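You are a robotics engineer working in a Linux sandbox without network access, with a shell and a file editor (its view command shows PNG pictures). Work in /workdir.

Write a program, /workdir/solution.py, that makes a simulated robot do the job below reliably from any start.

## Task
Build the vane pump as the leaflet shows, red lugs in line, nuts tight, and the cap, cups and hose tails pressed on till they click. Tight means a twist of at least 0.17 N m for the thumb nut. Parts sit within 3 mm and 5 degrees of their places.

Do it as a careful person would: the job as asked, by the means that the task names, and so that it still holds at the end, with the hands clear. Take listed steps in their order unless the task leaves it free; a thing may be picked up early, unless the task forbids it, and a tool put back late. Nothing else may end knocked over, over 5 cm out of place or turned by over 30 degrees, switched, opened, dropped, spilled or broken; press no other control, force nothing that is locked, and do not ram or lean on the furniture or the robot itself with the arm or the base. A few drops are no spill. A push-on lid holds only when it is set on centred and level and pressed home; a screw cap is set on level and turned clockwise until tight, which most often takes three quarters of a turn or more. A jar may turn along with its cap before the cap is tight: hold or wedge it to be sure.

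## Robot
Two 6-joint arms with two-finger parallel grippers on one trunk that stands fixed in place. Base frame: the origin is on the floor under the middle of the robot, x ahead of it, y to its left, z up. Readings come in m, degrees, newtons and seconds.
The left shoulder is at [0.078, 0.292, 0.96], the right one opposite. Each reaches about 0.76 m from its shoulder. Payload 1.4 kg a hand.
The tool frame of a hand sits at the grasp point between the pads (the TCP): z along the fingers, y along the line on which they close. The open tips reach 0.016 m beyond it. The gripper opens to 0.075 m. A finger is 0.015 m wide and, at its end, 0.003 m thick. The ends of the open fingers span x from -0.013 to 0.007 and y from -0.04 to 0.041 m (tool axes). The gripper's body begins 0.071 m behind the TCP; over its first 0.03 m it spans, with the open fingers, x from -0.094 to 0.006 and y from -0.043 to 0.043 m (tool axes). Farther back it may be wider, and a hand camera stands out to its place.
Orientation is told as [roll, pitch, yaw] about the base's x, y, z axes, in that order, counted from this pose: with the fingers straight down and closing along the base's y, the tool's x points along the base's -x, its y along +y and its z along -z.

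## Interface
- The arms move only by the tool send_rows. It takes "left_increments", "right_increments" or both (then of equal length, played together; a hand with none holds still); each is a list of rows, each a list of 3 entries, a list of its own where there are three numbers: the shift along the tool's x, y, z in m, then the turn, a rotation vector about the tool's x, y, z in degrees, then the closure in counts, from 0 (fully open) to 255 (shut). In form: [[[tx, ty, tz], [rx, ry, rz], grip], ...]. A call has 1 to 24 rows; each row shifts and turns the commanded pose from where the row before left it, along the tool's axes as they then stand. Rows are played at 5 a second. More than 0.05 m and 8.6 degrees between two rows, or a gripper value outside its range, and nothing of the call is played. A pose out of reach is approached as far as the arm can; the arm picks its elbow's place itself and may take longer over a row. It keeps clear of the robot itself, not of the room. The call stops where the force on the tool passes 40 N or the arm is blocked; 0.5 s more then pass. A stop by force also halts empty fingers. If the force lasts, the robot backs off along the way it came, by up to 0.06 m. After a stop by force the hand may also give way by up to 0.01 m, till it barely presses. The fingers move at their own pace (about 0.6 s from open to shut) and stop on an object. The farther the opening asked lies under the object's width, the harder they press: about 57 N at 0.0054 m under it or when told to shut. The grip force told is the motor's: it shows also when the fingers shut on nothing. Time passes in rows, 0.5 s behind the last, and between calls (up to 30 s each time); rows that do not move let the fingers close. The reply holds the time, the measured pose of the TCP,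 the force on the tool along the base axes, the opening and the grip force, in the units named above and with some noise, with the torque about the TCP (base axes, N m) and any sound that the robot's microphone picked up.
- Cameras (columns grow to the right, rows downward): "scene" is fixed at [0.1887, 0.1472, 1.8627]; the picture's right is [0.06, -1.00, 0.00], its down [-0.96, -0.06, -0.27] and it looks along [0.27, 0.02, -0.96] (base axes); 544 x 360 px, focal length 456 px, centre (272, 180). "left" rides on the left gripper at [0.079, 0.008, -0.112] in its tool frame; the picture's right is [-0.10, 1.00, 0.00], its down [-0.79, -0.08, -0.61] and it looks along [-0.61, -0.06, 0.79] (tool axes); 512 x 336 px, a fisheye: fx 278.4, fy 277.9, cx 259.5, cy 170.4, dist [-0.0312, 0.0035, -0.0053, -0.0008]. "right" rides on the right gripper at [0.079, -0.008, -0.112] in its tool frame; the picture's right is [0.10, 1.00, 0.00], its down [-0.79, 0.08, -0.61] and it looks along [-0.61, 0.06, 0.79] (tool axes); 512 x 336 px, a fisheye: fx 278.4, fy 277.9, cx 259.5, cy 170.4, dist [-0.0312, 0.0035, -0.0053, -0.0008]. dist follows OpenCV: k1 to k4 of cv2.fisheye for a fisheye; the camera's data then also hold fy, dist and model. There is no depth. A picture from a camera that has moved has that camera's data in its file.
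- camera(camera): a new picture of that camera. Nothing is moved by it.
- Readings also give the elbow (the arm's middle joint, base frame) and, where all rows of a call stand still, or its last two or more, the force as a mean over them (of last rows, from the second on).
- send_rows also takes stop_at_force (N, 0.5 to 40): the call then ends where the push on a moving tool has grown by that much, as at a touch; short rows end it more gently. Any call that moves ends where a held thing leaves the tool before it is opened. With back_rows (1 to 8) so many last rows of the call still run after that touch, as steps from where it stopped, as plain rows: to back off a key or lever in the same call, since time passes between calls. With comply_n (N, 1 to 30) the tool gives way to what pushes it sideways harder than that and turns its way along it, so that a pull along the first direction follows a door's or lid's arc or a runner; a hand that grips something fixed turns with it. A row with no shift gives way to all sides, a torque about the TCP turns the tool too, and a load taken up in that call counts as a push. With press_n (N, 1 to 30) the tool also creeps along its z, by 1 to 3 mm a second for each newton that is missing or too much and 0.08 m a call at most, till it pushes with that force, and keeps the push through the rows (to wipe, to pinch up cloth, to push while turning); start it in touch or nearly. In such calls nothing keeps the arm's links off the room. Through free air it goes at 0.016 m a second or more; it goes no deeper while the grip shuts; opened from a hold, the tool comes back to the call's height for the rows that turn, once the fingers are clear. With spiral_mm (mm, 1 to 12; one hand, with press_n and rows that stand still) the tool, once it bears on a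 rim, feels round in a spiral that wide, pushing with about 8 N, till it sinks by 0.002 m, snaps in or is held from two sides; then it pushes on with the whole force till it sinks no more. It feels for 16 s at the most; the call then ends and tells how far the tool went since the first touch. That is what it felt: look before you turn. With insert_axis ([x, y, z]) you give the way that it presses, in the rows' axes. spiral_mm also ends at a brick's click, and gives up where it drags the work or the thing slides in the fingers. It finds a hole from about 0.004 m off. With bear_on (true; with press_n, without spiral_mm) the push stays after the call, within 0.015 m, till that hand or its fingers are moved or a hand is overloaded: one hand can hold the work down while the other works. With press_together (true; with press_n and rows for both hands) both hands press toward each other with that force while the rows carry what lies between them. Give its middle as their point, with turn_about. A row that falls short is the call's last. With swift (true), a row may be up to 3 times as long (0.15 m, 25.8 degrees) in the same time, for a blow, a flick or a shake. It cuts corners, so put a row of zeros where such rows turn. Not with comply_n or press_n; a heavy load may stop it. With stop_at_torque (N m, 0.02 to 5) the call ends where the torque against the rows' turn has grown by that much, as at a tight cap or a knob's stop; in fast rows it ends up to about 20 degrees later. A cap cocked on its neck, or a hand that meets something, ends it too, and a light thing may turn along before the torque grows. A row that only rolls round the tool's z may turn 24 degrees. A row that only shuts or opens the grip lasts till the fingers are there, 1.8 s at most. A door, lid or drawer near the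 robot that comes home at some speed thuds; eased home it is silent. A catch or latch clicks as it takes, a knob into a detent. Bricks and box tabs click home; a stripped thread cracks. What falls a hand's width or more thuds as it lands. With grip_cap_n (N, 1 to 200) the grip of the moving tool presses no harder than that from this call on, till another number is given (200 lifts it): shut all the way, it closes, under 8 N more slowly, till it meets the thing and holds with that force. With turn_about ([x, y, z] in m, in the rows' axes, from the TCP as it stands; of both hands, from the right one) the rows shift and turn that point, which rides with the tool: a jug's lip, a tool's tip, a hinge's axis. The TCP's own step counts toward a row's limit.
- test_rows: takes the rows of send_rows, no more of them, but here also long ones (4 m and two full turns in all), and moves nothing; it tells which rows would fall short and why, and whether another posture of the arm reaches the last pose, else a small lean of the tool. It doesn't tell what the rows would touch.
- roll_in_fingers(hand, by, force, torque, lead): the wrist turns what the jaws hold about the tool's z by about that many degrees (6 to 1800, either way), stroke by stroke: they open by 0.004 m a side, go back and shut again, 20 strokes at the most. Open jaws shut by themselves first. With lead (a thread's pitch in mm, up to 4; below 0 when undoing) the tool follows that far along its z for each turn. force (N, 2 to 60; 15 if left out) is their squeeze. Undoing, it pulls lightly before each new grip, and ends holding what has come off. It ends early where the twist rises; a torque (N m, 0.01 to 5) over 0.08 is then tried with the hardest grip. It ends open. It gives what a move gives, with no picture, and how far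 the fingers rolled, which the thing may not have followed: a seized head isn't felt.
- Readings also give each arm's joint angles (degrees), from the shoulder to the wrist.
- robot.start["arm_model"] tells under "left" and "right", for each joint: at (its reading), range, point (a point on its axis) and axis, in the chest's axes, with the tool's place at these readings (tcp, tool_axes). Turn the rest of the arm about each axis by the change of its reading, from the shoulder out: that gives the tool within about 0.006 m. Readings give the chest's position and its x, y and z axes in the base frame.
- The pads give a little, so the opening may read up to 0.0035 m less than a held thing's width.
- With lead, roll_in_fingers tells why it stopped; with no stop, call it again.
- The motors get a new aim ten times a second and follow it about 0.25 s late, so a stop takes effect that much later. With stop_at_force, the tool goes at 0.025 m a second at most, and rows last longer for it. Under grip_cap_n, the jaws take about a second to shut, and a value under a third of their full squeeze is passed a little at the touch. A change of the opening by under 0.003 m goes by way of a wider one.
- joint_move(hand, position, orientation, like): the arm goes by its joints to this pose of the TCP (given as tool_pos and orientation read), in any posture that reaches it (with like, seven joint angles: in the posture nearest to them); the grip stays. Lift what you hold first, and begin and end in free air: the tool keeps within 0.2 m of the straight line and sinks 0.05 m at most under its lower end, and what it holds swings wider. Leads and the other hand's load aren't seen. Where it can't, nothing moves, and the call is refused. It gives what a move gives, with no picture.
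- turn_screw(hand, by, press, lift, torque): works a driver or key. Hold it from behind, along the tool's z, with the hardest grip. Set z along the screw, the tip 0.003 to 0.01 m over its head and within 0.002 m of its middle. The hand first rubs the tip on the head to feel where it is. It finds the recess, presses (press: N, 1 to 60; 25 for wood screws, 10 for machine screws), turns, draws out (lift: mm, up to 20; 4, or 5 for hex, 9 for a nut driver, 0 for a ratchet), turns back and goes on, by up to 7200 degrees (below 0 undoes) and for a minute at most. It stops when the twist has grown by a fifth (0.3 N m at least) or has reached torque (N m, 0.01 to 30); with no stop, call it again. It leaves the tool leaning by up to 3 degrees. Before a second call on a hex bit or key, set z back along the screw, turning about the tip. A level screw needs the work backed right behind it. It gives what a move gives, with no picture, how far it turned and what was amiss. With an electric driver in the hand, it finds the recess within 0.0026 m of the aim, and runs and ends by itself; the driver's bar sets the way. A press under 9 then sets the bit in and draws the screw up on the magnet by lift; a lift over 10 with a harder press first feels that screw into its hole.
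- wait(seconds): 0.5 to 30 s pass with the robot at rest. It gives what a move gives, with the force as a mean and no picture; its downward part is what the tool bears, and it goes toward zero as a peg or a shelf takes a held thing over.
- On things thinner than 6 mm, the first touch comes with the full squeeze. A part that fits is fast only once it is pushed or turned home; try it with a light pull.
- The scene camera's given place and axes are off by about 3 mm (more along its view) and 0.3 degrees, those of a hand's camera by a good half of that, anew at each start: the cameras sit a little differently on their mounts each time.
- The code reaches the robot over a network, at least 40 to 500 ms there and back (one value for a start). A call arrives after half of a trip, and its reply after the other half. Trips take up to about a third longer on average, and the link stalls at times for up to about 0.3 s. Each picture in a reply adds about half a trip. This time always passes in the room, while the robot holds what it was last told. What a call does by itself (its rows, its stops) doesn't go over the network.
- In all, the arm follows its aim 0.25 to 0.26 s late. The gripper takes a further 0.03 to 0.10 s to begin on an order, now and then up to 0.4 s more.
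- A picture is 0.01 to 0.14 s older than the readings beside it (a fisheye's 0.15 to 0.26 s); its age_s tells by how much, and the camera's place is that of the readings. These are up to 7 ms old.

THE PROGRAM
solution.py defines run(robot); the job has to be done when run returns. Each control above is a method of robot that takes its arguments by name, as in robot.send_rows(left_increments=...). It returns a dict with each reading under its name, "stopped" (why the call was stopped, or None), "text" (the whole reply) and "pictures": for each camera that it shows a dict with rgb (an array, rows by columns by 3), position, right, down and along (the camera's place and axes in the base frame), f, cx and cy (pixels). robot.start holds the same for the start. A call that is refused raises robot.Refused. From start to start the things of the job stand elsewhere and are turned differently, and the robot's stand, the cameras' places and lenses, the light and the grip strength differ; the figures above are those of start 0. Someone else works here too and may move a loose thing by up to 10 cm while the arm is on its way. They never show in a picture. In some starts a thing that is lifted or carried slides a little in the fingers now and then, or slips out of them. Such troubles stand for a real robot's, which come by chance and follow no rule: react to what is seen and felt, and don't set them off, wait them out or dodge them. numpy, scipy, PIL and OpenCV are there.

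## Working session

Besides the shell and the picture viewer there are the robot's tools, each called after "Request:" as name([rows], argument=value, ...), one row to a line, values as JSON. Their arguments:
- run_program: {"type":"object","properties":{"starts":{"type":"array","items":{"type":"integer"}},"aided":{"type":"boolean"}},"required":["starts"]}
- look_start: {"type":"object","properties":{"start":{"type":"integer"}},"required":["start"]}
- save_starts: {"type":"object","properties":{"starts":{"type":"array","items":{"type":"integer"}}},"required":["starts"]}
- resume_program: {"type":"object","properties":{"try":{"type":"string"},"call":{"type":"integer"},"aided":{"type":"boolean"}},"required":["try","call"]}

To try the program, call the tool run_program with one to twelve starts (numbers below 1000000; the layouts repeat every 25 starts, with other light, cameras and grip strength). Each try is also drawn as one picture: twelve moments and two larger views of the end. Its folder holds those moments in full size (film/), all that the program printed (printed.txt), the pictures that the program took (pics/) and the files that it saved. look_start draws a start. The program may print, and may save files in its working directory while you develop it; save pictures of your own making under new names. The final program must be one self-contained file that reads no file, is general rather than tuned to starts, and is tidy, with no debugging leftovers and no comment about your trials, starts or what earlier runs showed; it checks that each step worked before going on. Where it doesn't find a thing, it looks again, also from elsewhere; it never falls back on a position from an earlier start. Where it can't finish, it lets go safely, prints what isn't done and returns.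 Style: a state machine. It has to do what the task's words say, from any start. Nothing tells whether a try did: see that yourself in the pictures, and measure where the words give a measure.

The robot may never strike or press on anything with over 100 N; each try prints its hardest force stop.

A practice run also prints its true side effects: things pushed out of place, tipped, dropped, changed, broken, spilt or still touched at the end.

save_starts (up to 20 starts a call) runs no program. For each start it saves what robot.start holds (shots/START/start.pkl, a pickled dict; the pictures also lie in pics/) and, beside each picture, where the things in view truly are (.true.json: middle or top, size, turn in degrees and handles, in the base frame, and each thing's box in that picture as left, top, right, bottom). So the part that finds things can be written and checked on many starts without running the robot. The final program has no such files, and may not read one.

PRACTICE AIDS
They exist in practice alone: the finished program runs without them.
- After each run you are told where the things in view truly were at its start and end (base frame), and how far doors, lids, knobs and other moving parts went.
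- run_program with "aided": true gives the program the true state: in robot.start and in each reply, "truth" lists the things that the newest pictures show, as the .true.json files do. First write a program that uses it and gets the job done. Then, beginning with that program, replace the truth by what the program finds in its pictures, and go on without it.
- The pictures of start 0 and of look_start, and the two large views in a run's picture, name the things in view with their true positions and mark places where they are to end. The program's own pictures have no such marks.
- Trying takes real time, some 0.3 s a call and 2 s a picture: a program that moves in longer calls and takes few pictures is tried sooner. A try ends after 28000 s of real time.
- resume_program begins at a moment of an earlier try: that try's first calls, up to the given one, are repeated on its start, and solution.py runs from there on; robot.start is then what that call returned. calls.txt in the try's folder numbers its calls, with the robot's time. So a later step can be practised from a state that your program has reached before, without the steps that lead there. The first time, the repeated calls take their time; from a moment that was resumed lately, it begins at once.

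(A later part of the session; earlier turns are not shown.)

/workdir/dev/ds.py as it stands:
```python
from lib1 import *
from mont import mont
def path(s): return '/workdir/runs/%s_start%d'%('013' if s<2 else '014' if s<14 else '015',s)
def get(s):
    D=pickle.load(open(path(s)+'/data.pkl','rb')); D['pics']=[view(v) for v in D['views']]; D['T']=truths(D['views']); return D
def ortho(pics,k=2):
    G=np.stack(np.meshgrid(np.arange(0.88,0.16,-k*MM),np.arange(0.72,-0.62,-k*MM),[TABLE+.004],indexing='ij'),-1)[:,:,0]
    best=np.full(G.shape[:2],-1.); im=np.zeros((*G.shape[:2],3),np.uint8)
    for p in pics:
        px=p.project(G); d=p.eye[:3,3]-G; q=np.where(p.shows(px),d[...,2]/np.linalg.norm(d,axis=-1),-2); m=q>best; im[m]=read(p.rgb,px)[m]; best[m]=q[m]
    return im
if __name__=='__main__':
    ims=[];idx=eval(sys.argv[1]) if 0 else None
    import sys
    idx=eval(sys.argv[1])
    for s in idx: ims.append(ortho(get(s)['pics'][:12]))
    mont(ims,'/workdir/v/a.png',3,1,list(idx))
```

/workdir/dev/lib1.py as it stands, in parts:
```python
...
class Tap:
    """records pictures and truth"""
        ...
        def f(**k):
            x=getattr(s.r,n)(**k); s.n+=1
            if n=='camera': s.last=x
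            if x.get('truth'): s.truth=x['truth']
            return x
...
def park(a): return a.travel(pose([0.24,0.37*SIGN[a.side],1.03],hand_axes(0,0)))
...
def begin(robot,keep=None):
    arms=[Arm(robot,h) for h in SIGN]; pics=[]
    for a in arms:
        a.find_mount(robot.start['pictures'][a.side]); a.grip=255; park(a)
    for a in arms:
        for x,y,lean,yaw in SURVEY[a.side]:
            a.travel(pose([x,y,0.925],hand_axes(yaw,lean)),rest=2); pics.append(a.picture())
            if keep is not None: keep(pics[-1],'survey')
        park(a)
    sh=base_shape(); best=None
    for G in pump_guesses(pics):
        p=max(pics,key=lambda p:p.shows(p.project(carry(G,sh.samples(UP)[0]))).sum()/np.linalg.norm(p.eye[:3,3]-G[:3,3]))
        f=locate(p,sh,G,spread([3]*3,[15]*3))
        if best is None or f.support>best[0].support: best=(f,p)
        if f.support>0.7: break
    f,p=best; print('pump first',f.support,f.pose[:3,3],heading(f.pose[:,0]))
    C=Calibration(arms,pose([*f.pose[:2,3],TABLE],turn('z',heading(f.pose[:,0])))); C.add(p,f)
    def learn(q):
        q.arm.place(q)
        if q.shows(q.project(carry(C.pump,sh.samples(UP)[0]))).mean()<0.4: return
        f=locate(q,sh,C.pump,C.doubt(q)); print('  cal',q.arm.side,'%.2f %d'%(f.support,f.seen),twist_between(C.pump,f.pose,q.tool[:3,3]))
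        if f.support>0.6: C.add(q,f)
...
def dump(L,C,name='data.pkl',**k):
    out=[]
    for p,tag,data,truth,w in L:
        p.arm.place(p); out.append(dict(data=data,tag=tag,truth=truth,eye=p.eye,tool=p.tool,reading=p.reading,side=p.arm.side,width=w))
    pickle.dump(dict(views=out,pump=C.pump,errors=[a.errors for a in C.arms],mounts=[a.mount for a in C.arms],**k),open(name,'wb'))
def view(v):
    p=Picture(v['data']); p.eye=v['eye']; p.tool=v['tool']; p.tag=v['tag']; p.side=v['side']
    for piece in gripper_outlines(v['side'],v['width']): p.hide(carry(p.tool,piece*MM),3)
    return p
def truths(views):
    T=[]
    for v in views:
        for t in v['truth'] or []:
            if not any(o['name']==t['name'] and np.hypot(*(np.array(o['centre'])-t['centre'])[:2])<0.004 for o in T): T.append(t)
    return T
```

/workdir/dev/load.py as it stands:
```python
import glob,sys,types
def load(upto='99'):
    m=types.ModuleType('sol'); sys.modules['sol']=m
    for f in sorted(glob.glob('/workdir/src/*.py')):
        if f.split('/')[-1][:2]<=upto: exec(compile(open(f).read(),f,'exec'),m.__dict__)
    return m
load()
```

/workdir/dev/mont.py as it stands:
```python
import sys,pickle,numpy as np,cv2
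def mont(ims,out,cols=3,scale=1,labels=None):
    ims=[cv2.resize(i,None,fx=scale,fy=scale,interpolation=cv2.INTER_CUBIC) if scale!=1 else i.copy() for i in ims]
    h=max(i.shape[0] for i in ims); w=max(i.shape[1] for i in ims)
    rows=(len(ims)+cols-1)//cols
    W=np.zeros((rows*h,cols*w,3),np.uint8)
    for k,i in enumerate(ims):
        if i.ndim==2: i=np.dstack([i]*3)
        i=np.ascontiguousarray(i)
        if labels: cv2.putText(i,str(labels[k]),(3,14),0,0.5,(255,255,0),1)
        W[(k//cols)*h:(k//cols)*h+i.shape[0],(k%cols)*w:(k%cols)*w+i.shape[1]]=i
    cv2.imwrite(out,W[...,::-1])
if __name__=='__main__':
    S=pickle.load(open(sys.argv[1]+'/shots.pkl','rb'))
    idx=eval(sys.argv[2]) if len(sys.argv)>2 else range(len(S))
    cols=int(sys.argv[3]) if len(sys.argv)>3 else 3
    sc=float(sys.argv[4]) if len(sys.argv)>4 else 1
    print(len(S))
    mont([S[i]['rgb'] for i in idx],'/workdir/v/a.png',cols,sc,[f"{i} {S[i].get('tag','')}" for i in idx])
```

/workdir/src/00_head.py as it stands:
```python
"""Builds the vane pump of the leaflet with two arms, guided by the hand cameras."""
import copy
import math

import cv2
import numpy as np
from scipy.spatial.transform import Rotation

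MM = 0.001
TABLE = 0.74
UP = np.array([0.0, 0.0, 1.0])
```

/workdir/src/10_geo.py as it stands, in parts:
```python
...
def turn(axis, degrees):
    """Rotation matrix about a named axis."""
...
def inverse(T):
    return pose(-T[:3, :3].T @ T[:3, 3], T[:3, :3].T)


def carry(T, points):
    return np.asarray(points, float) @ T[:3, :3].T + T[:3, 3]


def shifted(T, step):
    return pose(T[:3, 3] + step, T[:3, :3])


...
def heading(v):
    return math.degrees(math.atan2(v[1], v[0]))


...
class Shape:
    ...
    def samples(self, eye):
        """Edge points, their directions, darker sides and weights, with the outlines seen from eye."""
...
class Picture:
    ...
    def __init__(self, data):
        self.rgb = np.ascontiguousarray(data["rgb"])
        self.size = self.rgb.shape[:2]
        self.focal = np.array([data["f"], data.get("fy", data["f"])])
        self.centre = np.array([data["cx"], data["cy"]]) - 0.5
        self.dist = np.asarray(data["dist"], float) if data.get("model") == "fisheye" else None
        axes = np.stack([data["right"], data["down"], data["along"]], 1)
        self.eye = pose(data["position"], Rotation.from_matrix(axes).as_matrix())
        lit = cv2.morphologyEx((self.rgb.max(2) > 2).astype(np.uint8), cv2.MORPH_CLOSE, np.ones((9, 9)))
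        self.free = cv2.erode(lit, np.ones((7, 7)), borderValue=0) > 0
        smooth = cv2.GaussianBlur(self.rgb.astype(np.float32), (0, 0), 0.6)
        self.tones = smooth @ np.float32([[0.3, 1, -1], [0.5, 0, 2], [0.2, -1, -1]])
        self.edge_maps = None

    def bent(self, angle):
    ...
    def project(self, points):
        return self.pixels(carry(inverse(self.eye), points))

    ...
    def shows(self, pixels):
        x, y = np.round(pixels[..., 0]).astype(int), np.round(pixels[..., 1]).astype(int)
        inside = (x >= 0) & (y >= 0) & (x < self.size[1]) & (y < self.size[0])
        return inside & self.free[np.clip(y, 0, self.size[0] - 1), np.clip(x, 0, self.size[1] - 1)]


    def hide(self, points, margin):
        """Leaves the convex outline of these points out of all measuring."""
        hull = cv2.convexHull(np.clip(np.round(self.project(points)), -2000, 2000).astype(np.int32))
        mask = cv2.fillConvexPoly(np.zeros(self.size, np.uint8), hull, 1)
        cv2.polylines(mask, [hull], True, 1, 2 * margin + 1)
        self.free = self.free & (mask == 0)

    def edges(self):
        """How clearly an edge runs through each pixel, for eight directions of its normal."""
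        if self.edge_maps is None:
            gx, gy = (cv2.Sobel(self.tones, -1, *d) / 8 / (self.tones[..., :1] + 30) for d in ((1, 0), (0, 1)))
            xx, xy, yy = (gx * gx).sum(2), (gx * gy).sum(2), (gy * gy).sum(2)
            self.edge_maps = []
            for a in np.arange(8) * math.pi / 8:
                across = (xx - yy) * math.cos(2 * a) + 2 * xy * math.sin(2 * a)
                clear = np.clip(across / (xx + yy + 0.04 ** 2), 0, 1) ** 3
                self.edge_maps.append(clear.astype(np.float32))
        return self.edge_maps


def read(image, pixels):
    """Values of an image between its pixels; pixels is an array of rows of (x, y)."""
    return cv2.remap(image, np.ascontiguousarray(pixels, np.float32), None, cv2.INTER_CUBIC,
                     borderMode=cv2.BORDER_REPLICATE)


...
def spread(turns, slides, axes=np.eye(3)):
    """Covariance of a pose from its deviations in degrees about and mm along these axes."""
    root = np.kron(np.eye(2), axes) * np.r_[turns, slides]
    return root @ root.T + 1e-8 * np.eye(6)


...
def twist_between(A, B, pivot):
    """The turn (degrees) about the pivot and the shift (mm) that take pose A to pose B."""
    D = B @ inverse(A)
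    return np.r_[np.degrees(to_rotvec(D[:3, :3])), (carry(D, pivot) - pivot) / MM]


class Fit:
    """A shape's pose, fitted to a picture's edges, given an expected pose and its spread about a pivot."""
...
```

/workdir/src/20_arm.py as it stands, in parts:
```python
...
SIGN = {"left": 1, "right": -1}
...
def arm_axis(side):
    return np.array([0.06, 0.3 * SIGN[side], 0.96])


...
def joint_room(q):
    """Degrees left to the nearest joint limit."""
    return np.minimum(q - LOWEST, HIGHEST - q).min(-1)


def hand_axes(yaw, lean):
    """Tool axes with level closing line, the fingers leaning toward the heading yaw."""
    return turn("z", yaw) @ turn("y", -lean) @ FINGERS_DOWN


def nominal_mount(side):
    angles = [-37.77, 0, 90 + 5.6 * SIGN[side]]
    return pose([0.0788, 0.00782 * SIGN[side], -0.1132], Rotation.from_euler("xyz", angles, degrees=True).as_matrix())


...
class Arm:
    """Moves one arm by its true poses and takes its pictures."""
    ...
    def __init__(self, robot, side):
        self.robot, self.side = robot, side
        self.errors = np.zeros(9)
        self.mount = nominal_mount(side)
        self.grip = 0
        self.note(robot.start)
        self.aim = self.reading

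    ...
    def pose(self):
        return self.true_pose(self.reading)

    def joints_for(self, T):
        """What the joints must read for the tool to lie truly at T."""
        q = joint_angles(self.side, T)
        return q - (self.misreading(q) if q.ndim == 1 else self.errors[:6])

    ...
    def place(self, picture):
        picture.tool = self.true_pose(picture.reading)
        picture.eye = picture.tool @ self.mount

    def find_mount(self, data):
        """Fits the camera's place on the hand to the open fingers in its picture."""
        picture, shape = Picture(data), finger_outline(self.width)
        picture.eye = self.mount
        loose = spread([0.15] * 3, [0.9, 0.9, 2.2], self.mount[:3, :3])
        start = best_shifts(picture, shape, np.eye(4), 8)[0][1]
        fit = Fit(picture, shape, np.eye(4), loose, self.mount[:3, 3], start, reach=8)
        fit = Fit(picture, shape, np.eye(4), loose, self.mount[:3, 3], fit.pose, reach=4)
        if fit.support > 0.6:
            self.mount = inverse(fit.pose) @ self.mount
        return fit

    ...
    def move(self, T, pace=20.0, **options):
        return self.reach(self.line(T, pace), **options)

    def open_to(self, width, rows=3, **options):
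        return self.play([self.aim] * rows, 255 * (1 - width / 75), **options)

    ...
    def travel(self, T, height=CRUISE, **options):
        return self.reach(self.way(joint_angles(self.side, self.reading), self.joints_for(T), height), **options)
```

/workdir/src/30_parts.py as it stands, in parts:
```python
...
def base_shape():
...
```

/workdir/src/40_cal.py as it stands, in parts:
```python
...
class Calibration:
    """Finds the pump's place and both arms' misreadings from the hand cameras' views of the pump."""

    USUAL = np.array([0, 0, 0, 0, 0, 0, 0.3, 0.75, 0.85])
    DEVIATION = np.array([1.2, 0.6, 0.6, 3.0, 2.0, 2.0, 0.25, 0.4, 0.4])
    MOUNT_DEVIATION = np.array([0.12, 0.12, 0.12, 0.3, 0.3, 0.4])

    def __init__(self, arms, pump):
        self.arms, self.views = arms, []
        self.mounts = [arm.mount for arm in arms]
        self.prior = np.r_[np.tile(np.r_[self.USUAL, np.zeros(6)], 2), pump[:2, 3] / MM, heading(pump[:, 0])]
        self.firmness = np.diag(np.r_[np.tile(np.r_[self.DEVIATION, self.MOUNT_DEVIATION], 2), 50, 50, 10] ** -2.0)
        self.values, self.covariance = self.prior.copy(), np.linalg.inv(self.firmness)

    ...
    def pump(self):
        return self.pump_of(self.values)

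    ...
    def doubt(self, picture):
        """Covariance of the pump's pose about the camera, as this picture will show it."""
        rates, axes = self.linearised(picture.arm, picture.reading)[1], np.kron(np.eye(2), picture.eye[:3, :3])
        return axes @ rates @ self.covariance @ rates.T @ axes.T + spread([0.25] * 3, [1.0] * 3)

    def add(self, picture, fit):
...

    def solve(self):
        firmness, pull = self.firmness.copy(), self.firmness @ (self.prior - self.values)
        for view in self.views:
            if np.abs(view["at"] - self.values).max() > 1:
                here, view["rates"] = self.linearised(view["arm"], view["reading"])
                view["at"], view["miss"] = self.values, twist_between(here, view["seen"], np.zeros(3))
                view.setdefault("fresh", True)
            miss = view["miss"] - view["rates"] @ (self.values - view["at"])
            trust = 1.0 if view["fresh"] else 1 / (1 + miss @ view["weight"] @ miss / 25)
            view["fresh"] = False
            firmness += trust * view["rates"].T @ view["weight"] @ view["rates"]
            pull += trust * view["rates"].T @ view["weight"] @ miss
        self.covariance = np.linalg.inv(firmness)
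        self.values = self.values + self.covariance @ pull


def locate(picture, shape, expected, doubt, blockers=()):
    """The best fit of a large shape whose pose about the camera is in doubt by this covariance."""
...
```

View /workdir/v/a.png

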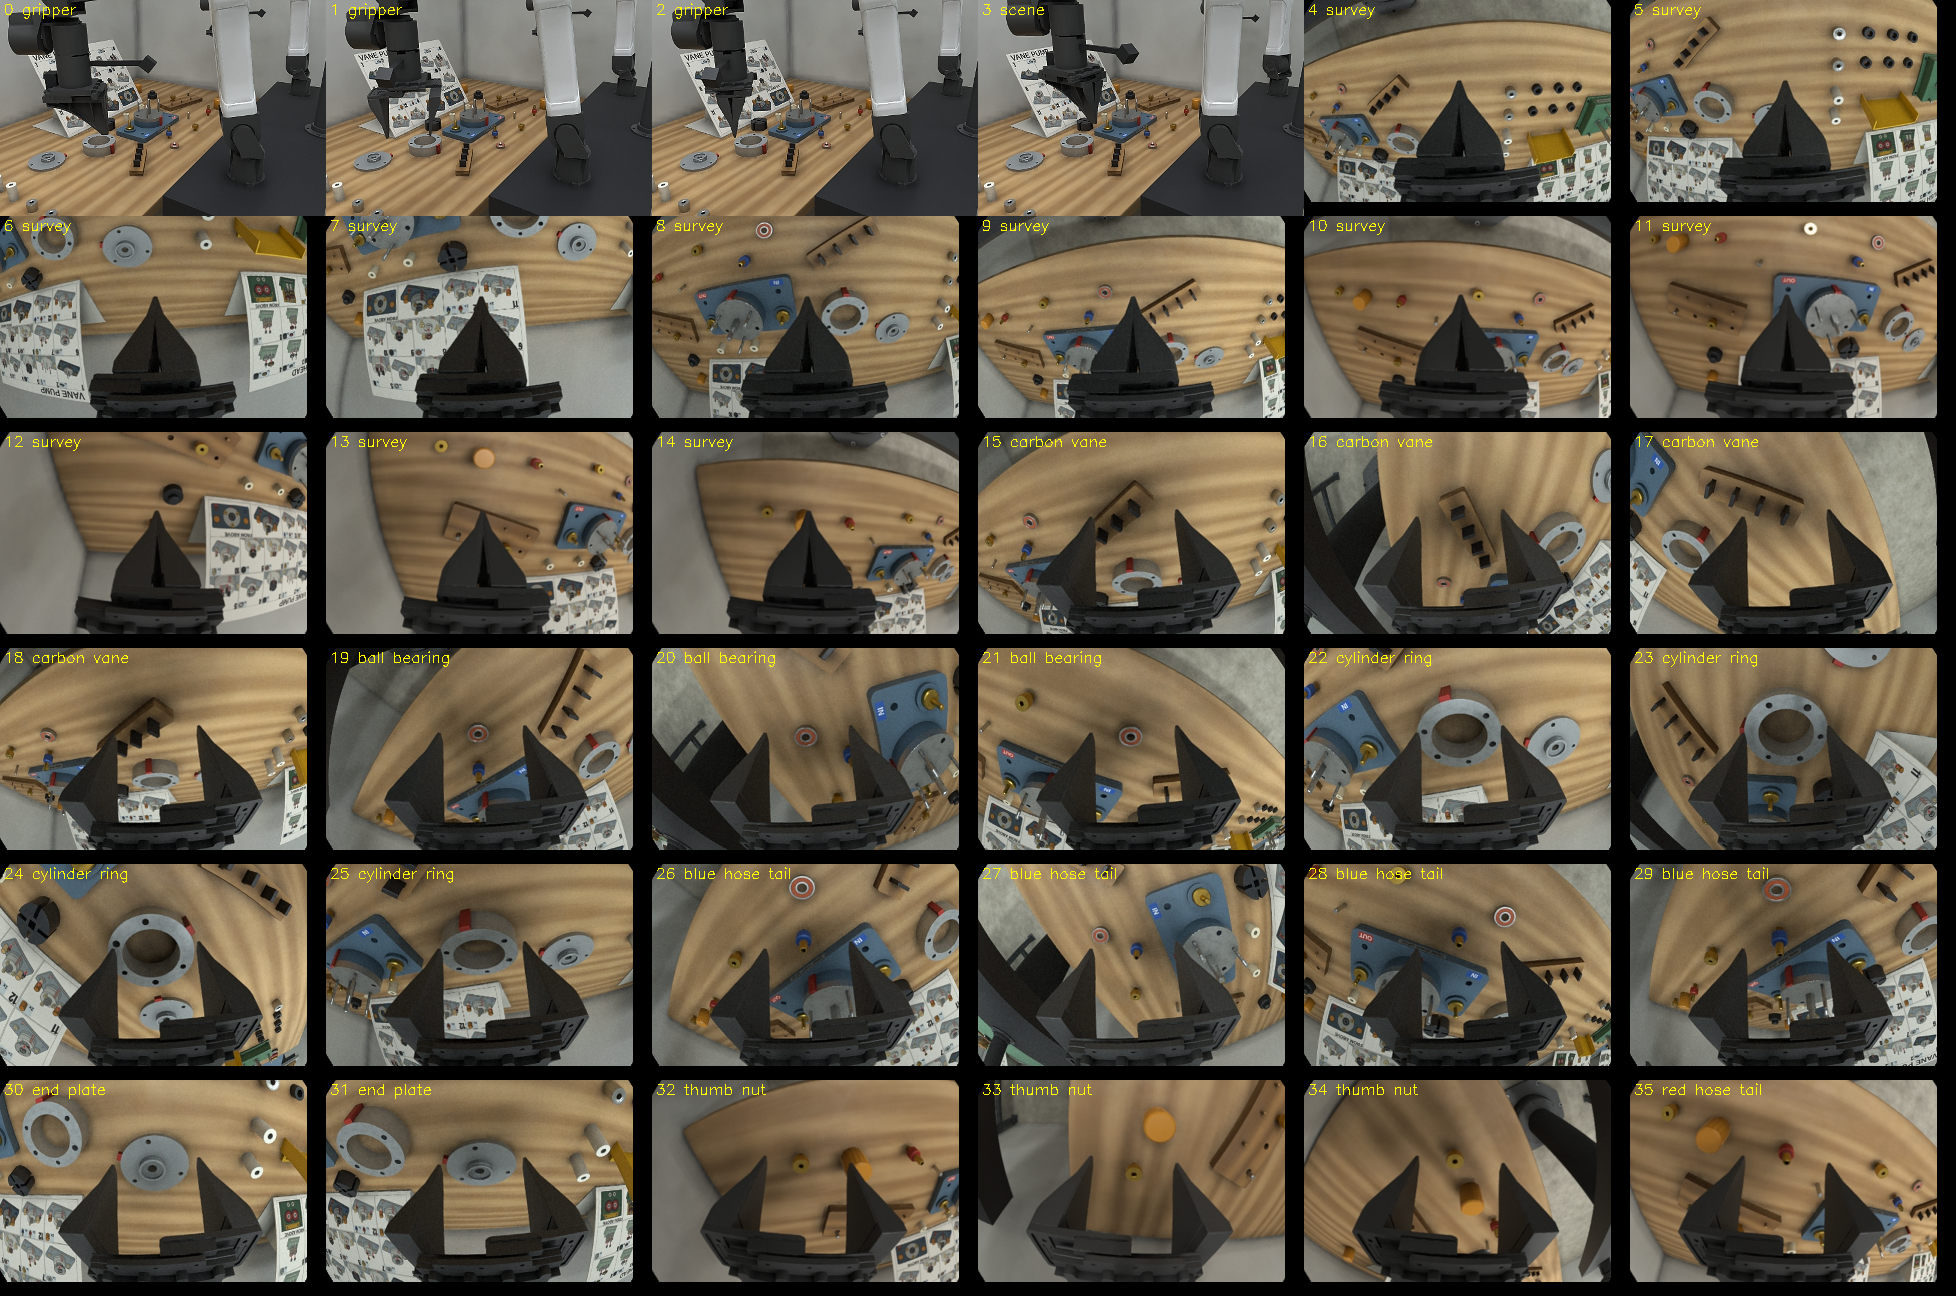

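```bash
cd /workdir/dev; cat > col0.py <<'E'
from ds import *
for s in range(25):
    if s==9: continue
    D=get(s); out=[]
    for side in SIGN:
        P=[p for p in D['pics'] if p.side==side]
        def col(pts):
            v=[]
            for p in P:
                px=p.project(pts); ok=p.shows(px)
                if ok.any(): v.append(read(p.rgb,px[ok][None])[0])
            return np.median(np.concatenate(v),0)
        G=BENCH[30:130:3,60:290:3].reshape(-1,3)
        w=col(G); b=col(carry(D['pump'],np.array([(x,y,DECK) for x in(-45,-25,-15,45) for y in(-105,-72,72,105)])*MM)); h=col(carry(D['pump'],np.array([(x,y,HOUSING) for x in(-30,-10,15) for y in(-25,-15,15,25)])*MM))
        L=lambda c:np.log(c+8)
        ch=lambda c:np.array([L(c)[2]-L(c)[0],L(c)[1]-(L(c)[0]+L(c)[2])/2,L(c)[1]])
        out.append('%s %s %s'%(w.astype(int),ch(b)-ch(w),ch(h)-ch(w)))
    print(s,*out)
E
python3 col0.py
```

```text
0 [128  99  67] [ 0.76  0.   -0.15] [ 0.45 -0.03  0.03] [123  95  65] [ 0.77 -0.01 -0.12] [ 0.43 -0.03  0.11]
1 [110  88  65] [ 0.79 -0.   -0.18] [ 0.45 -0.03  0.  ] [123  99  77] [ 0.75 -0.01 -0.14] [ 0.42 -0.02  0.13]
2 [118  92  66] [ 0.79  0.   -0.15] [ 0.47 -0.02 -0.05] [122 103  77] [ 0.74 -0.   -0.16] [ 0.43 -0.01  0.04]
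3 [143 114  88] [ 0.78  0.   -0.17] [ 0.45 -0.02 -0.02] [129 104  79] [ 0.77 -0.01 -0.12] [ 0.44 -0.03  0.1 ]
4 [105  87  63] [ 0.74  0.02 -0.21] [ 0.43 -0.02 -0.05] [117  94  66] [ 0.76  0.   -0.18] [ 0.43 -0.01  0.08]
5 [184 146 104] [ 0.78 -0.02 -0.18] [ 0.43 -0.04 -0.06] [152 129 102] [ 0.77 -0.02 -0.17] [ 0.44 -0.04  0.05]
6 [145 120  89] [ 0.8  -0.01 -0.16] [ 0.43 -0.02  0.02] [140 118  87] [ 0.77 -0.01 -0.15] [ 0.43 -0.03  0.1 ]
7 [155 121  90] [ 0.78 -0.01 -0.19] [ 0.45 -0.02 -0.07] [148 125  96] [ 0.76 -0.03 -0.19] [ 0.42 -0.03  0.04]
8 [134 108  79] [ 0.8  0.  -0.2] [ 0.46 -0.02 -0.02] [136 111  81] [ 0.78 -0.01 -0.14] [ 0.45 -0.03  0.08]
10 [138 111  82] [ 0.8  -0.02 -0.16] [ 0.48 -0.03  0.07] [134 106  79] [ 0.78 -0.02 -0.11] [ 0.46 -0.02  0.21]
11 [119  97  77] [ 0.77  0.   -0.14] [ 0.45 -0.02 -0.02] [105  87  70] [ 0.78 -0.   -0.14] [ 0.45 -0.02  0.06]
12 [128 103  74] [ 0.79 -0.01 -0.16] [ 0.46 -0.01  0.01] [151 125  92] [ 0.77 -0.01 -0.14] [ 0.45 -0.03  0.09]
13 [156 126  87] [ 0.77 -0.   -0.14] [ 0.46 -0.04 -0.02] [148 120  83] [ 0.77 -0.02 -0.15] [ 0.45 -0.04  0.1 ]
14 [151 127  95] [ 0.77  0.01 -0.17] [ 0.44 -0.02 -0.08] [145 121  91] [ 0.73 -0.01 -0.12] [ 0.4  -0.02  0.05]
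15 [134 107  79] [ 0.76  0.   -0.19] [ 0.46 -0.03 -0.05] [116  94  71] [ 0.75 -0.02 -0.15] [ 0.44 -0.03  0.08]
16 [136 111  87] [ 0.74  0.02 -0.16] [ 0.41 -0.   -0.07] [139 111  85] [ 0.77 -0.01 -0.18] [ 0.42 -0.03  0.  ]
17 [122  93  66] [ 0.81  0.   -0.17] [ 0.46 -0.02 -0.01] [129  99  70] [ 0.76 -0.03 -0.16] [ 0.45 -0.03  0.12]
18 [156 126  91] [ 0.78 -0.01 -0.21] [ 0.45 -0.04 -0.1 ] [139 120  88] [ 0.81 -0.03 -0.16] [ 0.47 -0.04  0.07]
19 [152 120  88] [ 0.78 -0.   -0.15] [ 0.43 -0.03 -0.02] [134 116  88] [ 0.74 -0.01 -0.12] [ 0.42 -0.03  0.09]
20 [129 106  77] [ 0.76  0.01 -0.17] [ 0.45 -0.01 -0.07] [133 108  75] [ 0.78 -0.01 -0.15] [ 0.44 -0.03  0.03]
21 [132 104  75] [ 0.79 -0.01 -0.16] [ 0.45 -0.02  0.07] [117  93  67] [ 0.77 -0.01 -0.13] [ 0.47 -0.01  0.2 ]
22 [167 131  92] [ 0.77 -0.   -0.13] [ 0.43 -0.03  0.03] [159 128  93] [ 0.75 -0.01 -0.09] [ 0.42 -0.03  0.12]
23 [111  84  59] [ 0.77 -0.01 -0.18] [ 0.45 -0.02  0.03] [143 101  68] [ 0.76 -0.01 -0.17] [ 0.45 -0.02  0.2 ]
24 [125  98  70] [ 0.79  0.   -0.14] [ 0.46 -0.02 -0.03] [142 117  86] [ 0.77 -0.01 -0.14] [ 0.44 -0.02  0.08]
```

```bash
cd /workdir; python3 - <<'E'
import re
p='src/10_geo.py'; s=open(p).read()
s=s.replace('''        smooth = cv2.GaussianBlur(self.rgb.astype(np.float32), (0, 0), 0.6)
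        self.tones = smooth @ np.float32([[0.3, 1, -1], [0.5, 0, 2], [0.2, -1, -1]])
        self.edge_maps = None
''','''        self.wood = np.zeros(3, np.float32)

    @property
    @functools.lru_cache(maxsize=4)
    def tones(self):
        smooth = cv2.GaussianBlur(self.rgb.astype(np.float32), (0, 0), 0.6)
        return smooth @ np.float32([[0.3, 1, -1], [0.5, 0, 2], [0.2, -1, -1]])

    def hues_of(self, rgb):
        """How much bluer, greener and brighter than the bench's wood these colours are, as logarithms."""
        return np.log(np.asarray(rgb, np.float32) + 8) @ np.float32([[-1, -0.5, 0], [0, 1, 1], [1, -0.5, 0]]) - self.wood
''')
s=s.replace('''< self.size[0] - 1), np.clip(x, 0, self.size[1] - 1)]


    def hide''','''< self.size[0] - 1), np.clip(x, 0, self.size[1] - 1)]

    def hide''').replace(''')]


    def hide(self''',''')]

    def hide(self''')
a=s.index('    def edges(self):'); b=s.index('def read(image')
s=s[:a]+'''    @functools.lru_cache(maxsize=2)
    def edges(self):
        """How clearly an edge runs through each pixel, for eight directions of its normal."""
        gx, gy = (cv2.Sobel(self.tones, -1, *d) / 8 / (self.tones[..., :1] + 30) for d in ((1, 0), (0, 1)))
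        xx, xy, yy = (gx * gx).sum(2), (gx * gy).sum(2), (gy * gy).sum(2)
        return [np.clip(((xx - yy) * math.cos(a) + 2 * xy * math.sin(a)) / (xx + yy + 0.04 ** 2), 0, 1) ** 3
                for a in np.arange(8) * math.pi / 4]


'''+s[b:]
open(p,'w').write(s)
p='src/00_head.py'; s=open(p).read(); s=s.replace('import copy\n','import copy\nimport functools\nimport heapq\nimport itertools\n'); open(p,'w').write(s)
p='src/20_arm.py'; s=open(p).read()
s=s.replace("        self.grip = 0\n","        self.grip, self.wood = 0, np.zeros(3, np.float32)\n").replace("        picture.eye = picture.tool @ self.mount\n","        picture.eye, picture.wood = picture.tool @ self.mount, self.wood\n")
open(p,'w').write(s)
p='src/40_cal.py'; s=open(p).read()
s=s.replace("USUAL = np.array([0, 0, 0, 0, 0, 0, 0.3, 0.75, 0.85])","USUAL = np.array([0, -0.3, -0.3, 0, 0, 0, 0.55, 0.85, 1.0])")
s=s.replace("        self.mounts = [arm.mount for arm in arms]\n","        self.mounts = [arm.first_mount for arm in arms]\n")
open(p,'w').write(s)
p='src/20_arm.py'; s=open(p).read()
s=s.replace("        self.mount = nominal_mount(side)\n","        self.mount = self.first_mount = nominal_mount(side)\n").replace("self.mount = inverse(fit.pose) @ self.mount","self.mount = self.first_mount = inverse(fit.pose) @ self.mount")
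open(p,'w').write(s)
E
cat > src/45_find.py <<'E'


# ---------------------------------------------------------------- finding the pump

CELL = 4 * MM
BENCH = np.stack(np.meshgrid(np.arange(0.14, 0.92, CELL), np.arange(-0.66, 0.80, CELL), [TABLE], indexing="ij"), -1)[:, :, 0]


def on_bench(picture, image, z=TABLE):
    """An image laid on the bench's grid, and where the picture shows that grid."""
    pixels = picture.project(BENCH + UP * (z - TABLE))
    return read(image, pixels), picture.shows(pixels)


def learn_wood(arm, pictures):
    """Takes the bench's colour in this arm's camera as the measure of all other colours."""
    within_reach = np.linalg.norm(BENCH[..., :2] - [0.5, 0], axis=-1) < 0.4
    own = [picture for picture in pictures if picture.arm is arm]
    colours = np.concatenate([rgb[shown & within_reach] for rgb, shown in (on_bench(p, p.rgb) for p in own)])
    arm.wood = arm.wood + own[0].hues_of(np.median(colours, 0))
    for picture in own:
        arm.place(picture)


def pump_guesses(pictures):
    """Poses at which the pump's blue base may lie, the likeliest first."""
    blue, seen = np.zeros(BENCH.shape[:2], np.float32), np.ones(BENCH.shape[:2], np.float32)
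    for picture in pictures:
        colours, shown = on_bench(picture, picture.rgb, TABLE + DECK * MM)
        blue += shown * (np.abs(picture.hues_of(colours) - [0.76, 0, -0.2]) < [0.15, 0.1, 0.6]).all(-1)
        seen += shown
    guesses = []
    for yaw in range(-90, 90, 10):
        local = np.abs(np.moveaxis(np.mgrid[-40:41, -40:41], 0, -1) * CELL / MM @ turn("z", yaw)[:2, :2])
        deck = (local < [62, 115]).all(-1) * 2.0 - (local < [85, 138]).all(-1)
        score = cv2.filter2D(blue / seen, -1, deck)
        guesses.append((score.max(), yaw, BENCH[np.unravel_index(score.argmax(), score.shape)]))
    return [pose(middle, turn("z", yaw + half)) for _, yaw, middle in sorted(guesses, key=lambda g: -g[0])[:3]
            for half in (0, 180)]


def share_shown(picture, shape, T):
    return picture.shows(picture.project(carry(T, shape.samples(UP)[0]))).mean()


def find_pump(arms, pictures):
    """A calibration from all these pictures, or None where they do not show the pump."""
    shape, tried = base_shape(), []
    for rank, guess in itertools.product(range(3), pump_guesses(pictures)):
        picture = sorted(pictures, key=lambda p: -share_shown(p, shape, guess) ** 2 / math.dist(p.eye[:3, 3], guess[:3, 3]))[rank]
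        tried.append((locate(picture, shape, guess, spread([3] * 3, [15] * 3)), picture))
        if tried[-1][0].support > 0.72:
            break
    fit, first = max(tried, key=lambda entry: entry[0].support)
    if fit.support < 0.55:
        return None
    calibration = Calibration(arms, fit.pose)
    calibration.add(first, fit)
    near = [p for p in pictures if p is not first and math.dist(p.eye[:3, 3], fit.pose[:3, 3]) < 0.48]
    near.sort(key=lambda p: math.dist(p.eye[:3, 3], fit.pose[:3, 3]) / max(share_shown(p, shape, fit.pose), 0.01))
    for _ in range(2):
        near = [picture for picture in near if not calibration.learn(picture, shape)]
    return calibration
E
python3 - <<'E'
p='/workdir/src/40_cal.py'; s=open(p).read()
s=s.replace('''    def solve(self):''','''    def learn(self, picture, shape, blockers=()):
        """Fits the pump's shape to a picture and takes that in; None where it is not seen well."""
        picture.arm.place(picture)
        if share_shown(picture, shape, self.pump) < 0.3:
            return None
        fit = locate(picture, shape, self.pump, self.doubt(picture), blockers)
        if fit.support < 0.6:
            return None
        self.add(picture, fit)
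        return fit

    def solve(self):''')
open(p,'w').write(s)
E
cat > dev/cal2.py <<'E'
from ds import *
import sys
def fake(D):
    arms=[]
    for k,side in enumerate(SIGN):
        a=Arm.__new__(Arm); a.side=side; a.errors=np.r_[Calibration.USUAL]; a.mount=a.first_mount=D['mounts'][k]; a.wood=np.zeros(3,np.float32); a.width=0; arms.append(a)
    pics=[]
    for v in D['views']:
        a=arms[list(SIGN).index(v['side'])]; a.width=v['width']; pics.append(a.picture(v['data']))
    for a in arms: learn_wood(a,pics[:12])
    return arms,pics
if __name__=='__main__':
  for s in eval(sys.argv[1]):
    t=time.time(); D=pickle.load(open(path(s)+'/data.pkl','rb')); arms,pics=fake(D)
    C=find_pump(arms,pics[:12]); n=len(C.views); sh=base_shape()
    r=[C.learn(p,sh) for p in pics[12:]]
    for p in pics: p.arm.place(p)
    res=[np.abs(twist_between(C.pump,(lambda f:f.pose)(Fit(p,sh,C.pump,C.doubt(p)*16,p.eye[:3,3])),C.pump[:3,3]+UP*.05)) for p in pics[12:]]
    print(s,n,[round(f.support,2) if f else None for f in r],C.values[30:],twist_between(D['pump'],C.pump,C.pump[:3,3])[[2,3,4]],np.max(res,0) if res else '','%.1f'%(time.time()-t))
    for v,p in zip(D['views'],pics): v['eye']=p.eye; v['tool']=p.tool; v['wood']=p.wood
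    D['pump']=C.pump; D['errors']=[a.errors for a in arms]; D['mounts2']=[a.mount for a in arms]
    pickle.dump(D,open(path(s)+'/data2.pkl','wb'))
E
cd dev; export OMP_NUM_THREADS=1; (python3 cal2.py "range(0,12)" > /tmp/a.txt 2>&1 &  python3 cal2.py "range(12,25)" > /tmp/b.txt 2>&1; wait); cat /tmp/a.txt /tmp/b.txt
```

```text
0 5 [0.72, 0.82, 0.84, 0.83, 0.82, 0.86] [545.82  94.25  -0.45] [ 0.01 -0.07  0.08] [0.36 0.33 0.11 0.49 1.12 1.22] 2.6
1 4 [0.65, 0.71, 0.73, 0.85, 0.82, 0.83] [543.66  54.73   1.38] [-0.16  0.92 -1.38] [0.3  0.62 0.23 0.95 2.02 0.89] 4.9
2 6 [0.71, 0.84, 0.81, 0.78, 0.76, 0.77] [496.77  93.43  -0.42] [-0.01 -0.29 -0.23] [0.23 0.53 0.26 0.62 1.46 1.26] 2.3
3 8 [0.73, 0.8, 0.84, 0.77, 0.84, 0.77] [447.8  -49.95   0.68] [-0.09 -0.53  0.25] [0.2  0.5  0.13 0.69 0.84 0.84] 2.6
4 6 [None, 0.74, 0.8, 0.8, 0.82, 0.74] [553.78 -66.71  -1.42] [ 0.01 -0.15  0.12] [0.72 2.68 0.5  0.94 3.4  1.28] 2.9
5 8 [0.77, 0.83, 0.87, 0.77, 0.84, 0.78] [452.38 -52.3    0.51] [-0.09 -0.59  0.24] [0.12 0.4  0.14 0.79 0.83 0.75] 2.8
6 5 [0.67, 0.79, 0.8, 0.83, 0.83, 0.83] [541.94  39.74  -0.96] [ 0.02 -0.18  0.16] [0.17 0.48 0.28 0.94 1.88 0.94] 5.7
7 7 [0.73, 0.83, 0.84, 0.86, 0.83, 0.85] [512.9    4.37   0.89] [-0.01 -0.69 -0.27] [0.12 0.27 0.09 0.71 0.88 0.56] 3.6
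8 7 [0.7, 0.77, 0.82, 0.85, 0.86, 0.79] [452.07   3.29   1.46] [ 0.01 -0.31  0.04] [0.27 0.35 0.14 0.52 0.87 0.81] 3.4
9 6 [0.8, 0.82, 0.79, 0.82, 0.84, 0.78] [439.3   52.3    0.96] [-99.19 -43.67  31.27] [0.27 0.42 0.24 1.   2.03 1.51] 3.0
10 7 [0.65, 0.74, 0.71, 0.82, 0.81, 0.81] [441.51 104.88   1.11] [ 0.09 -0.84  0.34] [0.31 0.63 0.28 0.74 1.86 1.9 ] 5.4
11 7 [0.71, 0.85, 0.8, 0.85, 0.84, 0.81] [447.73  96.55   0.21] [ 0.08 -0.66  0.12] [0.08 0.37 0.24 0.73 1.55 0.86] 3.7
12 6 [0.71, 0.82, 0.79, 0.86, 0.82, 0.84] [490.56  93.17  -0.44] [ 0.09 -0.02  0.08] [0.45 0.44 0.28 0.88 1.88 1.3 ] 3.3
13 6 [0.69, 0.84, 0.82, 0.84, 0.81, 0.81] [444.58  98.48   0.66] [ 0.02 -0.34 -0.05] [0.14 0.36 0.33 0.73 1.51 1.27] 2.6
14 6 [0.78, 0.84, 0.86, 0.79, 0.8, 0.72] [493.4  -11.66  -1.11] [ 0.18 -0.13  1.04] [0.26 0.68 0.07 1.16 1.25 1.33] 2.7
15 8 [0.67, 0.78, 0.8, 0.74, 0.82, 0.75] [446.77 -47.96   1.04] [-0.2  -1.25 -0.52] [0.2  0.53 0.11 1.04 1.14 1.61] 3.9
16 6 [0.77, 0.77, 0.82, 0.86, 0.86, 0.85] [554.2  -49.62   0.55] [ 0.03 -0.21  0.26] [0.24 0.24 0.19 0.53 1.23 0.68] 3.4
17 7 [0.69, 0.76, 0.8, 0.74, 0.76, 0.73] [497.42  -2.3    0.61] [-0.04 -0.85 -1.41] [0.35 0.34 0.21 0.62 1.11 0.68] 2.7
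18 8 [0.77, 0.81, 0.86, 0.76, 0.84, 0.79] [439.6  -64.92  -0.97] [ 0.03 -0.23  0.07] [0.19 0.37 0.11 1.01 1.4  0.71] 3.5
19 6 [0.72, 0.82, 0.77, 0.85, 0.79, 0.83] [493.36  98.     0.19] [-0.07 -0.02 -0.39] [0.15 0.41 0.23 0.98 1.19 1.26] 3.2
20 5 [0.74, 0.8, 0.82, 0.84, 0.86, None] [489.14 -13.81  -1.43] [0.01 0.74 1.63] [0.37 1.59 0.16 1.67 2.83 7.8 ] 3.4
21 6 [0.73, 0.8, 0.77, 0.82, 0.79, 0.78] [457.23  50.22   0.82] [ 0.1  -0.54 -0.21] [0.12 0.27 0.17 0.91 0.76 0.72] 3.4
22 5 [0.73, 0.8, 0.81, 0.84, 0.82, 0.85] [546.5  105.7    1.33] [-0.   -0.24 -0.05] [0.27 0.43 0.23 1.01 1.4  1.11] 5.0
23 7 [0.66, 0.74, 0.8, 0.84, 0.83, 0.78] [503.36   7.19   1.61] [ 0.2  -1.02  0.13] [0.3  0.64 0.16 0.83 1.82 0.83] 3.4
24 8 [0.75, 0.86, 0.83, 0.84, 0.83, 0.81] [443.49  90.62  -0.65] [ 0.04 -0.65  0.27] [0.26 0.45 0.29 0.67 3.99 1.15] 3.5
```

```bash
cd /workdir/dev; sed -i "s#/data.pkl','rb')); D\['pics'\]#/data2.pkl','rb')); D['pics']#" ds.py; sed -i "s/p.tag=v\['tag'\]; p.side=v\['side'\]/p.tag=v['tag']; p.side=v['side']; p.wood=v.get('wood',p.wood)/" lib1.py
cat > t4.py <<'E'
from ds import *
for s in range(25):
    D=get(s); o=[]
    for side in SIGN:
        v=[]
        for p in D['pics'][:12]:
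            if p.side==side:
                g=p.rgb[...,1].astype(np.float32); a=np.abs(cv2.Sobel(g,-1,1,0)); b=np.abs(cv2.Sobel(cv2.GaussianBlur(g,(0,0),2),-1,1,0)); m=b>np.percentile(b,99); v.append(np.percentile(a[m],80)/np.percentile(b[m],80))
        o.append(np.median(v))
    near=[t['name'].split()[-1]+t['name'][0] for t in D['T'] if math.dist(t['centre'][:2],arm_axis('right')[:2])<0.47]
    print(s,np.round(o,2),D['pump'][:2,3].round(2),' '.join(near),'|',[(t['name'],t['tilt'],t['foot_top_z']) for t in D['T'] if t['tilt']>3 or t['foot_top_z'][0]>0.7415 and 'vane' not in t['name']])
E
python3 t4.py
```

```text
0 [2.33 2.65] [0.55 0.09] pind | [('thumb nut', 90, [0.738, 0.764]), ('thumb nut', 0, [0.757, 0.781])]
1 [1.76 2.31] [0.54 0.05] nutt nutt capb | []
2 [2.45 1.84] [0.5  0.09] pind pind nutt nutt | [('thumb nut', 0, [0.757, 0.781])]
3 [2.23 2.46] [ 0.45 -0.05] pind pind bearingb filterf nutt nutt nutt | [('thumb nut', 0, [0.757, 0.781])]
4 [2.11 2.12] [ 0.55 -0.07] pind bearingb nutt nutt tailr | [('blue hose tail', 90, [0.738, 0.762])]
5 [2.6  2.21] [ 0.45 -0.05] rotors bearingb filterf nutt nutt | [('thumb nut', 0, [0.757, 0.781])]
6 [2.05 2.22] [0.54 0.04] pind pind filterf nutt nutt nutt | []
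7 [2.25 2.26] [0.51 0.  ] pind filterf nutt nutt nutt tailr capb cupf | [('thumb nut', 0, [0.757, 0.781])]
8 [2.11 2.55] [0.45 0.  ] bearingb filterf nutt tailr | []
9 [2.56 2.36] [0.44 0.05] pind pind bearingb filterf nutt capb cupf | []
10 [1.96 2.26] [0.44 0.1 ] pind nutt tailr | []
11 [2.32 2.28] [0.45 0.1 ] pind pind filterf nutt nutt tailr cupf | []
12 [2.3  2.28] [0.49 0.09] filterf nutt tailr | []
13 [2.22 2.24] [0.44 0.1 ] rotors pind bearingb nutt tailb tailr | [('thumb nut', 0, [0.757, 0.781])]
14 [2.34 1.94] [ 0.49 -0.01] pind pind nutt nutt tailr | [('dowel pin', 0, [0.744, 0.772]), ('thumb nut', 0, [0.757, 0.781])]
15 [2.03 2.13] [ 0.45 -0.05] ringc pind bearingb nutt tailb | []
16 [1.98 2.63] [ 0.55 -0.05] filterf nutt nutt nutt tailb | [('thumb nut', 0, [0.757, 0.781])]
17 [2.1  1.92] [ 0.5 -0. ] pind filterf nutt nutt tailr | []
18 [2.44 2.23] [ 0.44 -0.06] rotors pind pind nutt nutt tailb | [('thumb nut', 0, [0.757, 0.781])]
19 [2.24 2.18] [0.49 0.1 ] bearingb nutt nutt tailb tailr | [('thumb nut', 0, [0.757, 0.781])]
20 [2.14 2.43] [ 0.49 -0.01] pind bearingb filterf nutt nutt | [('thumb nut', 0, [0.757, 0.781])]
21 [2.57 2.39] [0.46 0.05] rotors bearingb filterf filterf nutt tailr capb | []
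22 [2.15 2.19] [0.55 0.11] bearingb nutt nutt capb | []
23 [2.22 2.66] [0.5  0.01] pind bearingb filterf nutt nutt nutt tailb | [('thumb nut', 180, [0.74, 0.764])]
24 [2.56 2.3 ] [0.44 0.09] pind bearingb filterf nutt | []
```

```bash
cd /workdir/dev; python3 - <<'E'
s=open('lib1.py').read()
a=s.index('    sh=base_shape(); best=None'); b=s.index('    for a in arms:\n        tgt=')
s=s[:a]+'''    sh=base_shape()
    for a in arms: learn_wood(a,pics)
    C=find_pump(arms,pics)
    def learn(q):
        P=C.pump; f=C.learn(q,sh); print('  cal',q.arm.side,f and '%.2f %d'%(f.support,f.seen),f and twist_between(P,f.pose,q.tool[:3,3]))
'''+s[b:]
s=s.replace("reading=p.reading,side","reading=p.reading,wood=p.wood,side").replace("a.find_mount(robot.start['pictures'][a.side]); a.grip=255","a.find_mount(robot.start['pictures'][a.side]); a.errors=Calibration.USUAL; a.grip=255")
s+='''
def logged(f):
    def run(robot):
        out=sys.stdout; sys.stdout=open('log.txt','w',buffering=1); t=time.time()
        try: f(robot)
        except Exception:
            import traceback; traceback.print_exc(file=sys.stdout); traceback.print_exc(file=out)
        print('real',time.time()-t); sys.stdout=out
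    return run
def save_state(name,*objs):
    import io
    class P(pickle.Pickler):
        def persistent_id(s,o): return 'robot' if isinstance(o,Tap) else None
    with open(name,'wb') as f: P(f).dump(objs)
def load_state(name,robot):
    class U(pickle.Unpickler):
        def persistent_load(s,i): return robot
    return U(open(name,'rb')).load()
'''
open('lib1.py','w').write('import sys\n'+s)
E
cat > ../solution.py <<'E'
import sys,os; sys.path.insert(0,'/workdir/dev')
from lib1 import *
@logged
def run(robot):
    r=Tap(robot); L=[]; TT=[]
    def keep(p,tag): L.append((p,tag,r.last['pictures'][p.arm.side],r.last.get('truth'),p.arm.width)); TT.append(dict(truth=r.last.get('truth')))
    arms,C,pics=begin(r,keep); T=truths(TT); left,right=arms; L.clear()
    done=set()
    obs=pose([0.36,0.06,0.98],hand_axes(0,0))
    for t in T:
        c=np.array(t['centre']); n=t['name']
        if n in done or math.dist(c[:2],arm_axis('right')[:2])>0.47 or n in('cylinder ring','end plate','carbon vane'): continue
        done.add(n); print(t)
        foot,top=t['foot_top_z']; d=min(t['size'][:2])*1000
        z=max(top-0.004,TABLE+0.0175); az=heading(c-arm_axis('right'))
        G=pose([*c[:2],z],hand_axes(az,0)); park(left)
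        right.grip=255*(1-min(75,d+24)/75)
        right.travel(shifted(G,UP*0.05),rest=2); keep(right.picture(),n+' above')
        right.move(G,10,rest=2); keep(right.picture(),n+' at'); print(' at',twist_between(G,right.pose,G[:3,3]),right.force)
        right.open_to(0,2,grip_cap_n=30); print(' width',right.width,right.squeeze,twist_between(G,right.pose,G[:3,3]))
        right.move(shifted(G,UP*0.06),rest=2); keep(right.picture(),n+' held'); print(' lifted',right.width,right.squeeze,[x for x in r.truth if x['name']==n][:1],right.pose[:3,3]*1000)
        left.travel(obs,rest=2); spot=carry(left.pose,np.array([58,0,-35])*MM); off=z-(foot+top)/2
        first=True
        for yaw,lean in ((85,85),(50,75),(85,45),(85,118)):
            R=hand_axes(yaw,lean); P=pose(spot-R[:,2]*off,R); print('  room',joint_room(right.joints_for(P)))
            if joint_room(right.joints_for(P))<1: continue
            if first: right.travel(shifted(P,[0,-0.08,0]),0.97); first=False
            right.move(P,rest=2); p=left.picture(); keep(p,n+' show'); print('  ',right.stopped,right.width)
        right.move(shifted(right.pose,[0,-0.08,0]))
        right.travel(shifted(G,UP*0.05),0.97,rest=0); right.move(shifted(G,UP*0.001),10,rest=2); right.open_to(min(75,d+24),2); right.move(shifted(G,UP*0.06))
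    dump(L,C); park(right); park(left)
E
```

```text
(no output)
```

Request:
run_program(starts=[21,9], aided=true)

```text
start 21: the program ran to its end; ended at 256 s after 199 calls; force stops 0; side effects: none; picture: runs/016_start21/film.png
truly, at the start (base frame, m): slotted rotor middle [0.302, -0.022, 0.755], turned -81.0 degrees; cylinder ring middle [0.504, 0.246, 0.755], turned 70.0 degrees; end plate middle [0.471, 0.421, 0.75], turned 111.0 degrees; carbon vane middle [0.306, 0.421, 0.763], turned -2.0 degrees; carbon vane middle [0.305, 0.389, 0.763], turned -2.0 degrees; carbon vane middle [0.303, 0.357, 0.763], turned -2.0 degrees; carbon vane middle [0.302, 0.325, 0.763], turned -2.0 degrees; ball bearing middle [0.25, -0.294, 0.744], turned 21.0 degrees; felt filter middle [0.251, -0.128, 0.753], turned 59.0 degrees; felt filter middle [0.309, -0.38, 0.753], turned -70.0 degrees; thumb nut middle [0.262, -0.209, 0.752], turned 109.0 degrees; thumb nut middle [0.596, -0.365, 0.752], turned 136.0 degrees; thumb nut middle [0.611, -0.287, 0.752], turned -83.0 degrees; blue hose tail middle [0.594, 0.037, 0.761], turned 133.0 degrees; red hose tail middle [0.481, -0.206, 0.761], turned 29.0 degrees; bearing cap middle [0.298, 0.094, 0.757], turned -43.0 degrees
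truly, at the end (base frame, m): slotted rotor middle [0.302, -0.022, 0.755], turned -81.0 degrees; cylinder ring middle [0.504, 0.246, 0.755], turned 70.0 degrees; end plate middle [0.471, 0.421, 0.75], turned 111.0 degrees; carbon vane middle [0.306, 0.421, 0.763], turned -2.0 degrees; carbon vane middle [0.305, 0.389, 0.763], turned -2.0 degrees; carbon vane middle [0.303, 0.357, 0.763], turned -2.0 degrees; carbon vane middle [0.302, 0.325, 0.763], turned -2.0 degrees; dowel pin middle [0.62, -0.138, 0.754], turned -70.0 degrees; dowel pin middle [0.615, -0.071, 0.754], turned -143.0 degrees; ball bearing middle [0.25, -0.294, 0.744], turned 21.0 degrees; felt filter middle [0.251, -0.128, 0.753], turned 59.0 degrees; thumb nut middle [0.262, -0.209, 0.752], turned 109.0 degrees; thumb nut middle [0.596, -0.365, 0.752], turned 136.0 degrees; thumb nut middle [0.611, -0.287, 0.752], turned -83.0 degrees; blue hose tail middle [0.594, 0.037, 0.761], turned 133.0 degrees; red hose tail middle [0.481, -0.206, 0.761], turned 29.0 degrees

start 9: the program ran to its end; ended at 328 s after 176 calls; force stops 1, the hardest at 52 N; side effects: none; picture: runs/016_start9/film.png
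truly, at the start (base frame, m): slotted rotor middle [0.282, 0.24, 0.755], turned 1.0 degrees; cylinder ring middle [0.609, 0.381, 0.755], turned -126.0 degrees; end plate middle [0.251, 0.387, 0.75], turned 167.0 degrees; carbon vane middle [0.496, 0.424, 0.763], turned -9.0 degrees; carbon vane middle [0.49, 0.392, 0.763], turned -9.0 degrees; carbon vane middle [0.485, 0.36, 0.763], turned -9.0 degrees; carbon vane middle [0.48, 0.329, 0.763], turned -9.0 degrees; dowel pin middle [0.277, -0.307, 0.754], turned -72.0 degrees; dowel pin middle [0.482, -0.25, 0.754], turned 40.0 degrees; ball bearing middle [0.291, 0.03, 0.744], turned -56.0 degrees; felt filter middle [0.249, -0.074, 0.753], turned 69.0 degrees; felt filter middle [0.562, -0.128, 0.753], turned -25.0 degrees; thumb nut middle [0.349, 0.064, 0.752], turned -39.0 degrees; thumb nut middle [0.612, -0.138, 0.752], turned 75.0 degrees; thumb nut middle [0.593, -0.229, 0.752], turned 145.0 degrees; blue hose tail middle [0.599, -0.337, 0.761], turned -89.0 degrees
truly, at the end (base frame, m): slotted rotor middle [0.282, 0.24, 0.755], turned 1.0 degrees; cylinder ring middle [0.609, 0.381, 0.755], turned -126.0 degrees; end plate middle [0.251, 0.387, 0.75], turned 167.0 degrees; carbon vane middle [0.496, 0.424, 0.763], turned -9.0 degrees; carbon vane middle [0.49, 0.392, 0.763], turned -9.0 degrees; carbon vane middle [0.485, 0.36, 0.763], turned -9.0 degrees; carbon vane middle [0.48, 0.329, 0.763], turned -9.0 degrees; dowel pin middle [0.275, -0.308, 0.754], turned -74.0 degrees; ball bearing middle [0.296, 0.026, 0.744], turned -56.0 degrees; felt filter middle [0.258, -0.085, 0.753], turned 60.0 degrees; felt filter middle [0.562, -0.128, 0.753], turned -25.0 degrees; thumb nut middle [0.344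, 0.058, 0.752], turned -41.0 degrees; thumb nut middle [0.612, -0.138, 0.752], turned 75.0 degrees; thumb nut middle [0.593, -0.229, 0.752], turned 145.0 degrees; blue hose tail middle [0.599, -0.337, 0.761], turned -89.0 degrees; red hose tail middle [0.6, -0.282, 0.761], turned -126.0 degrees
```

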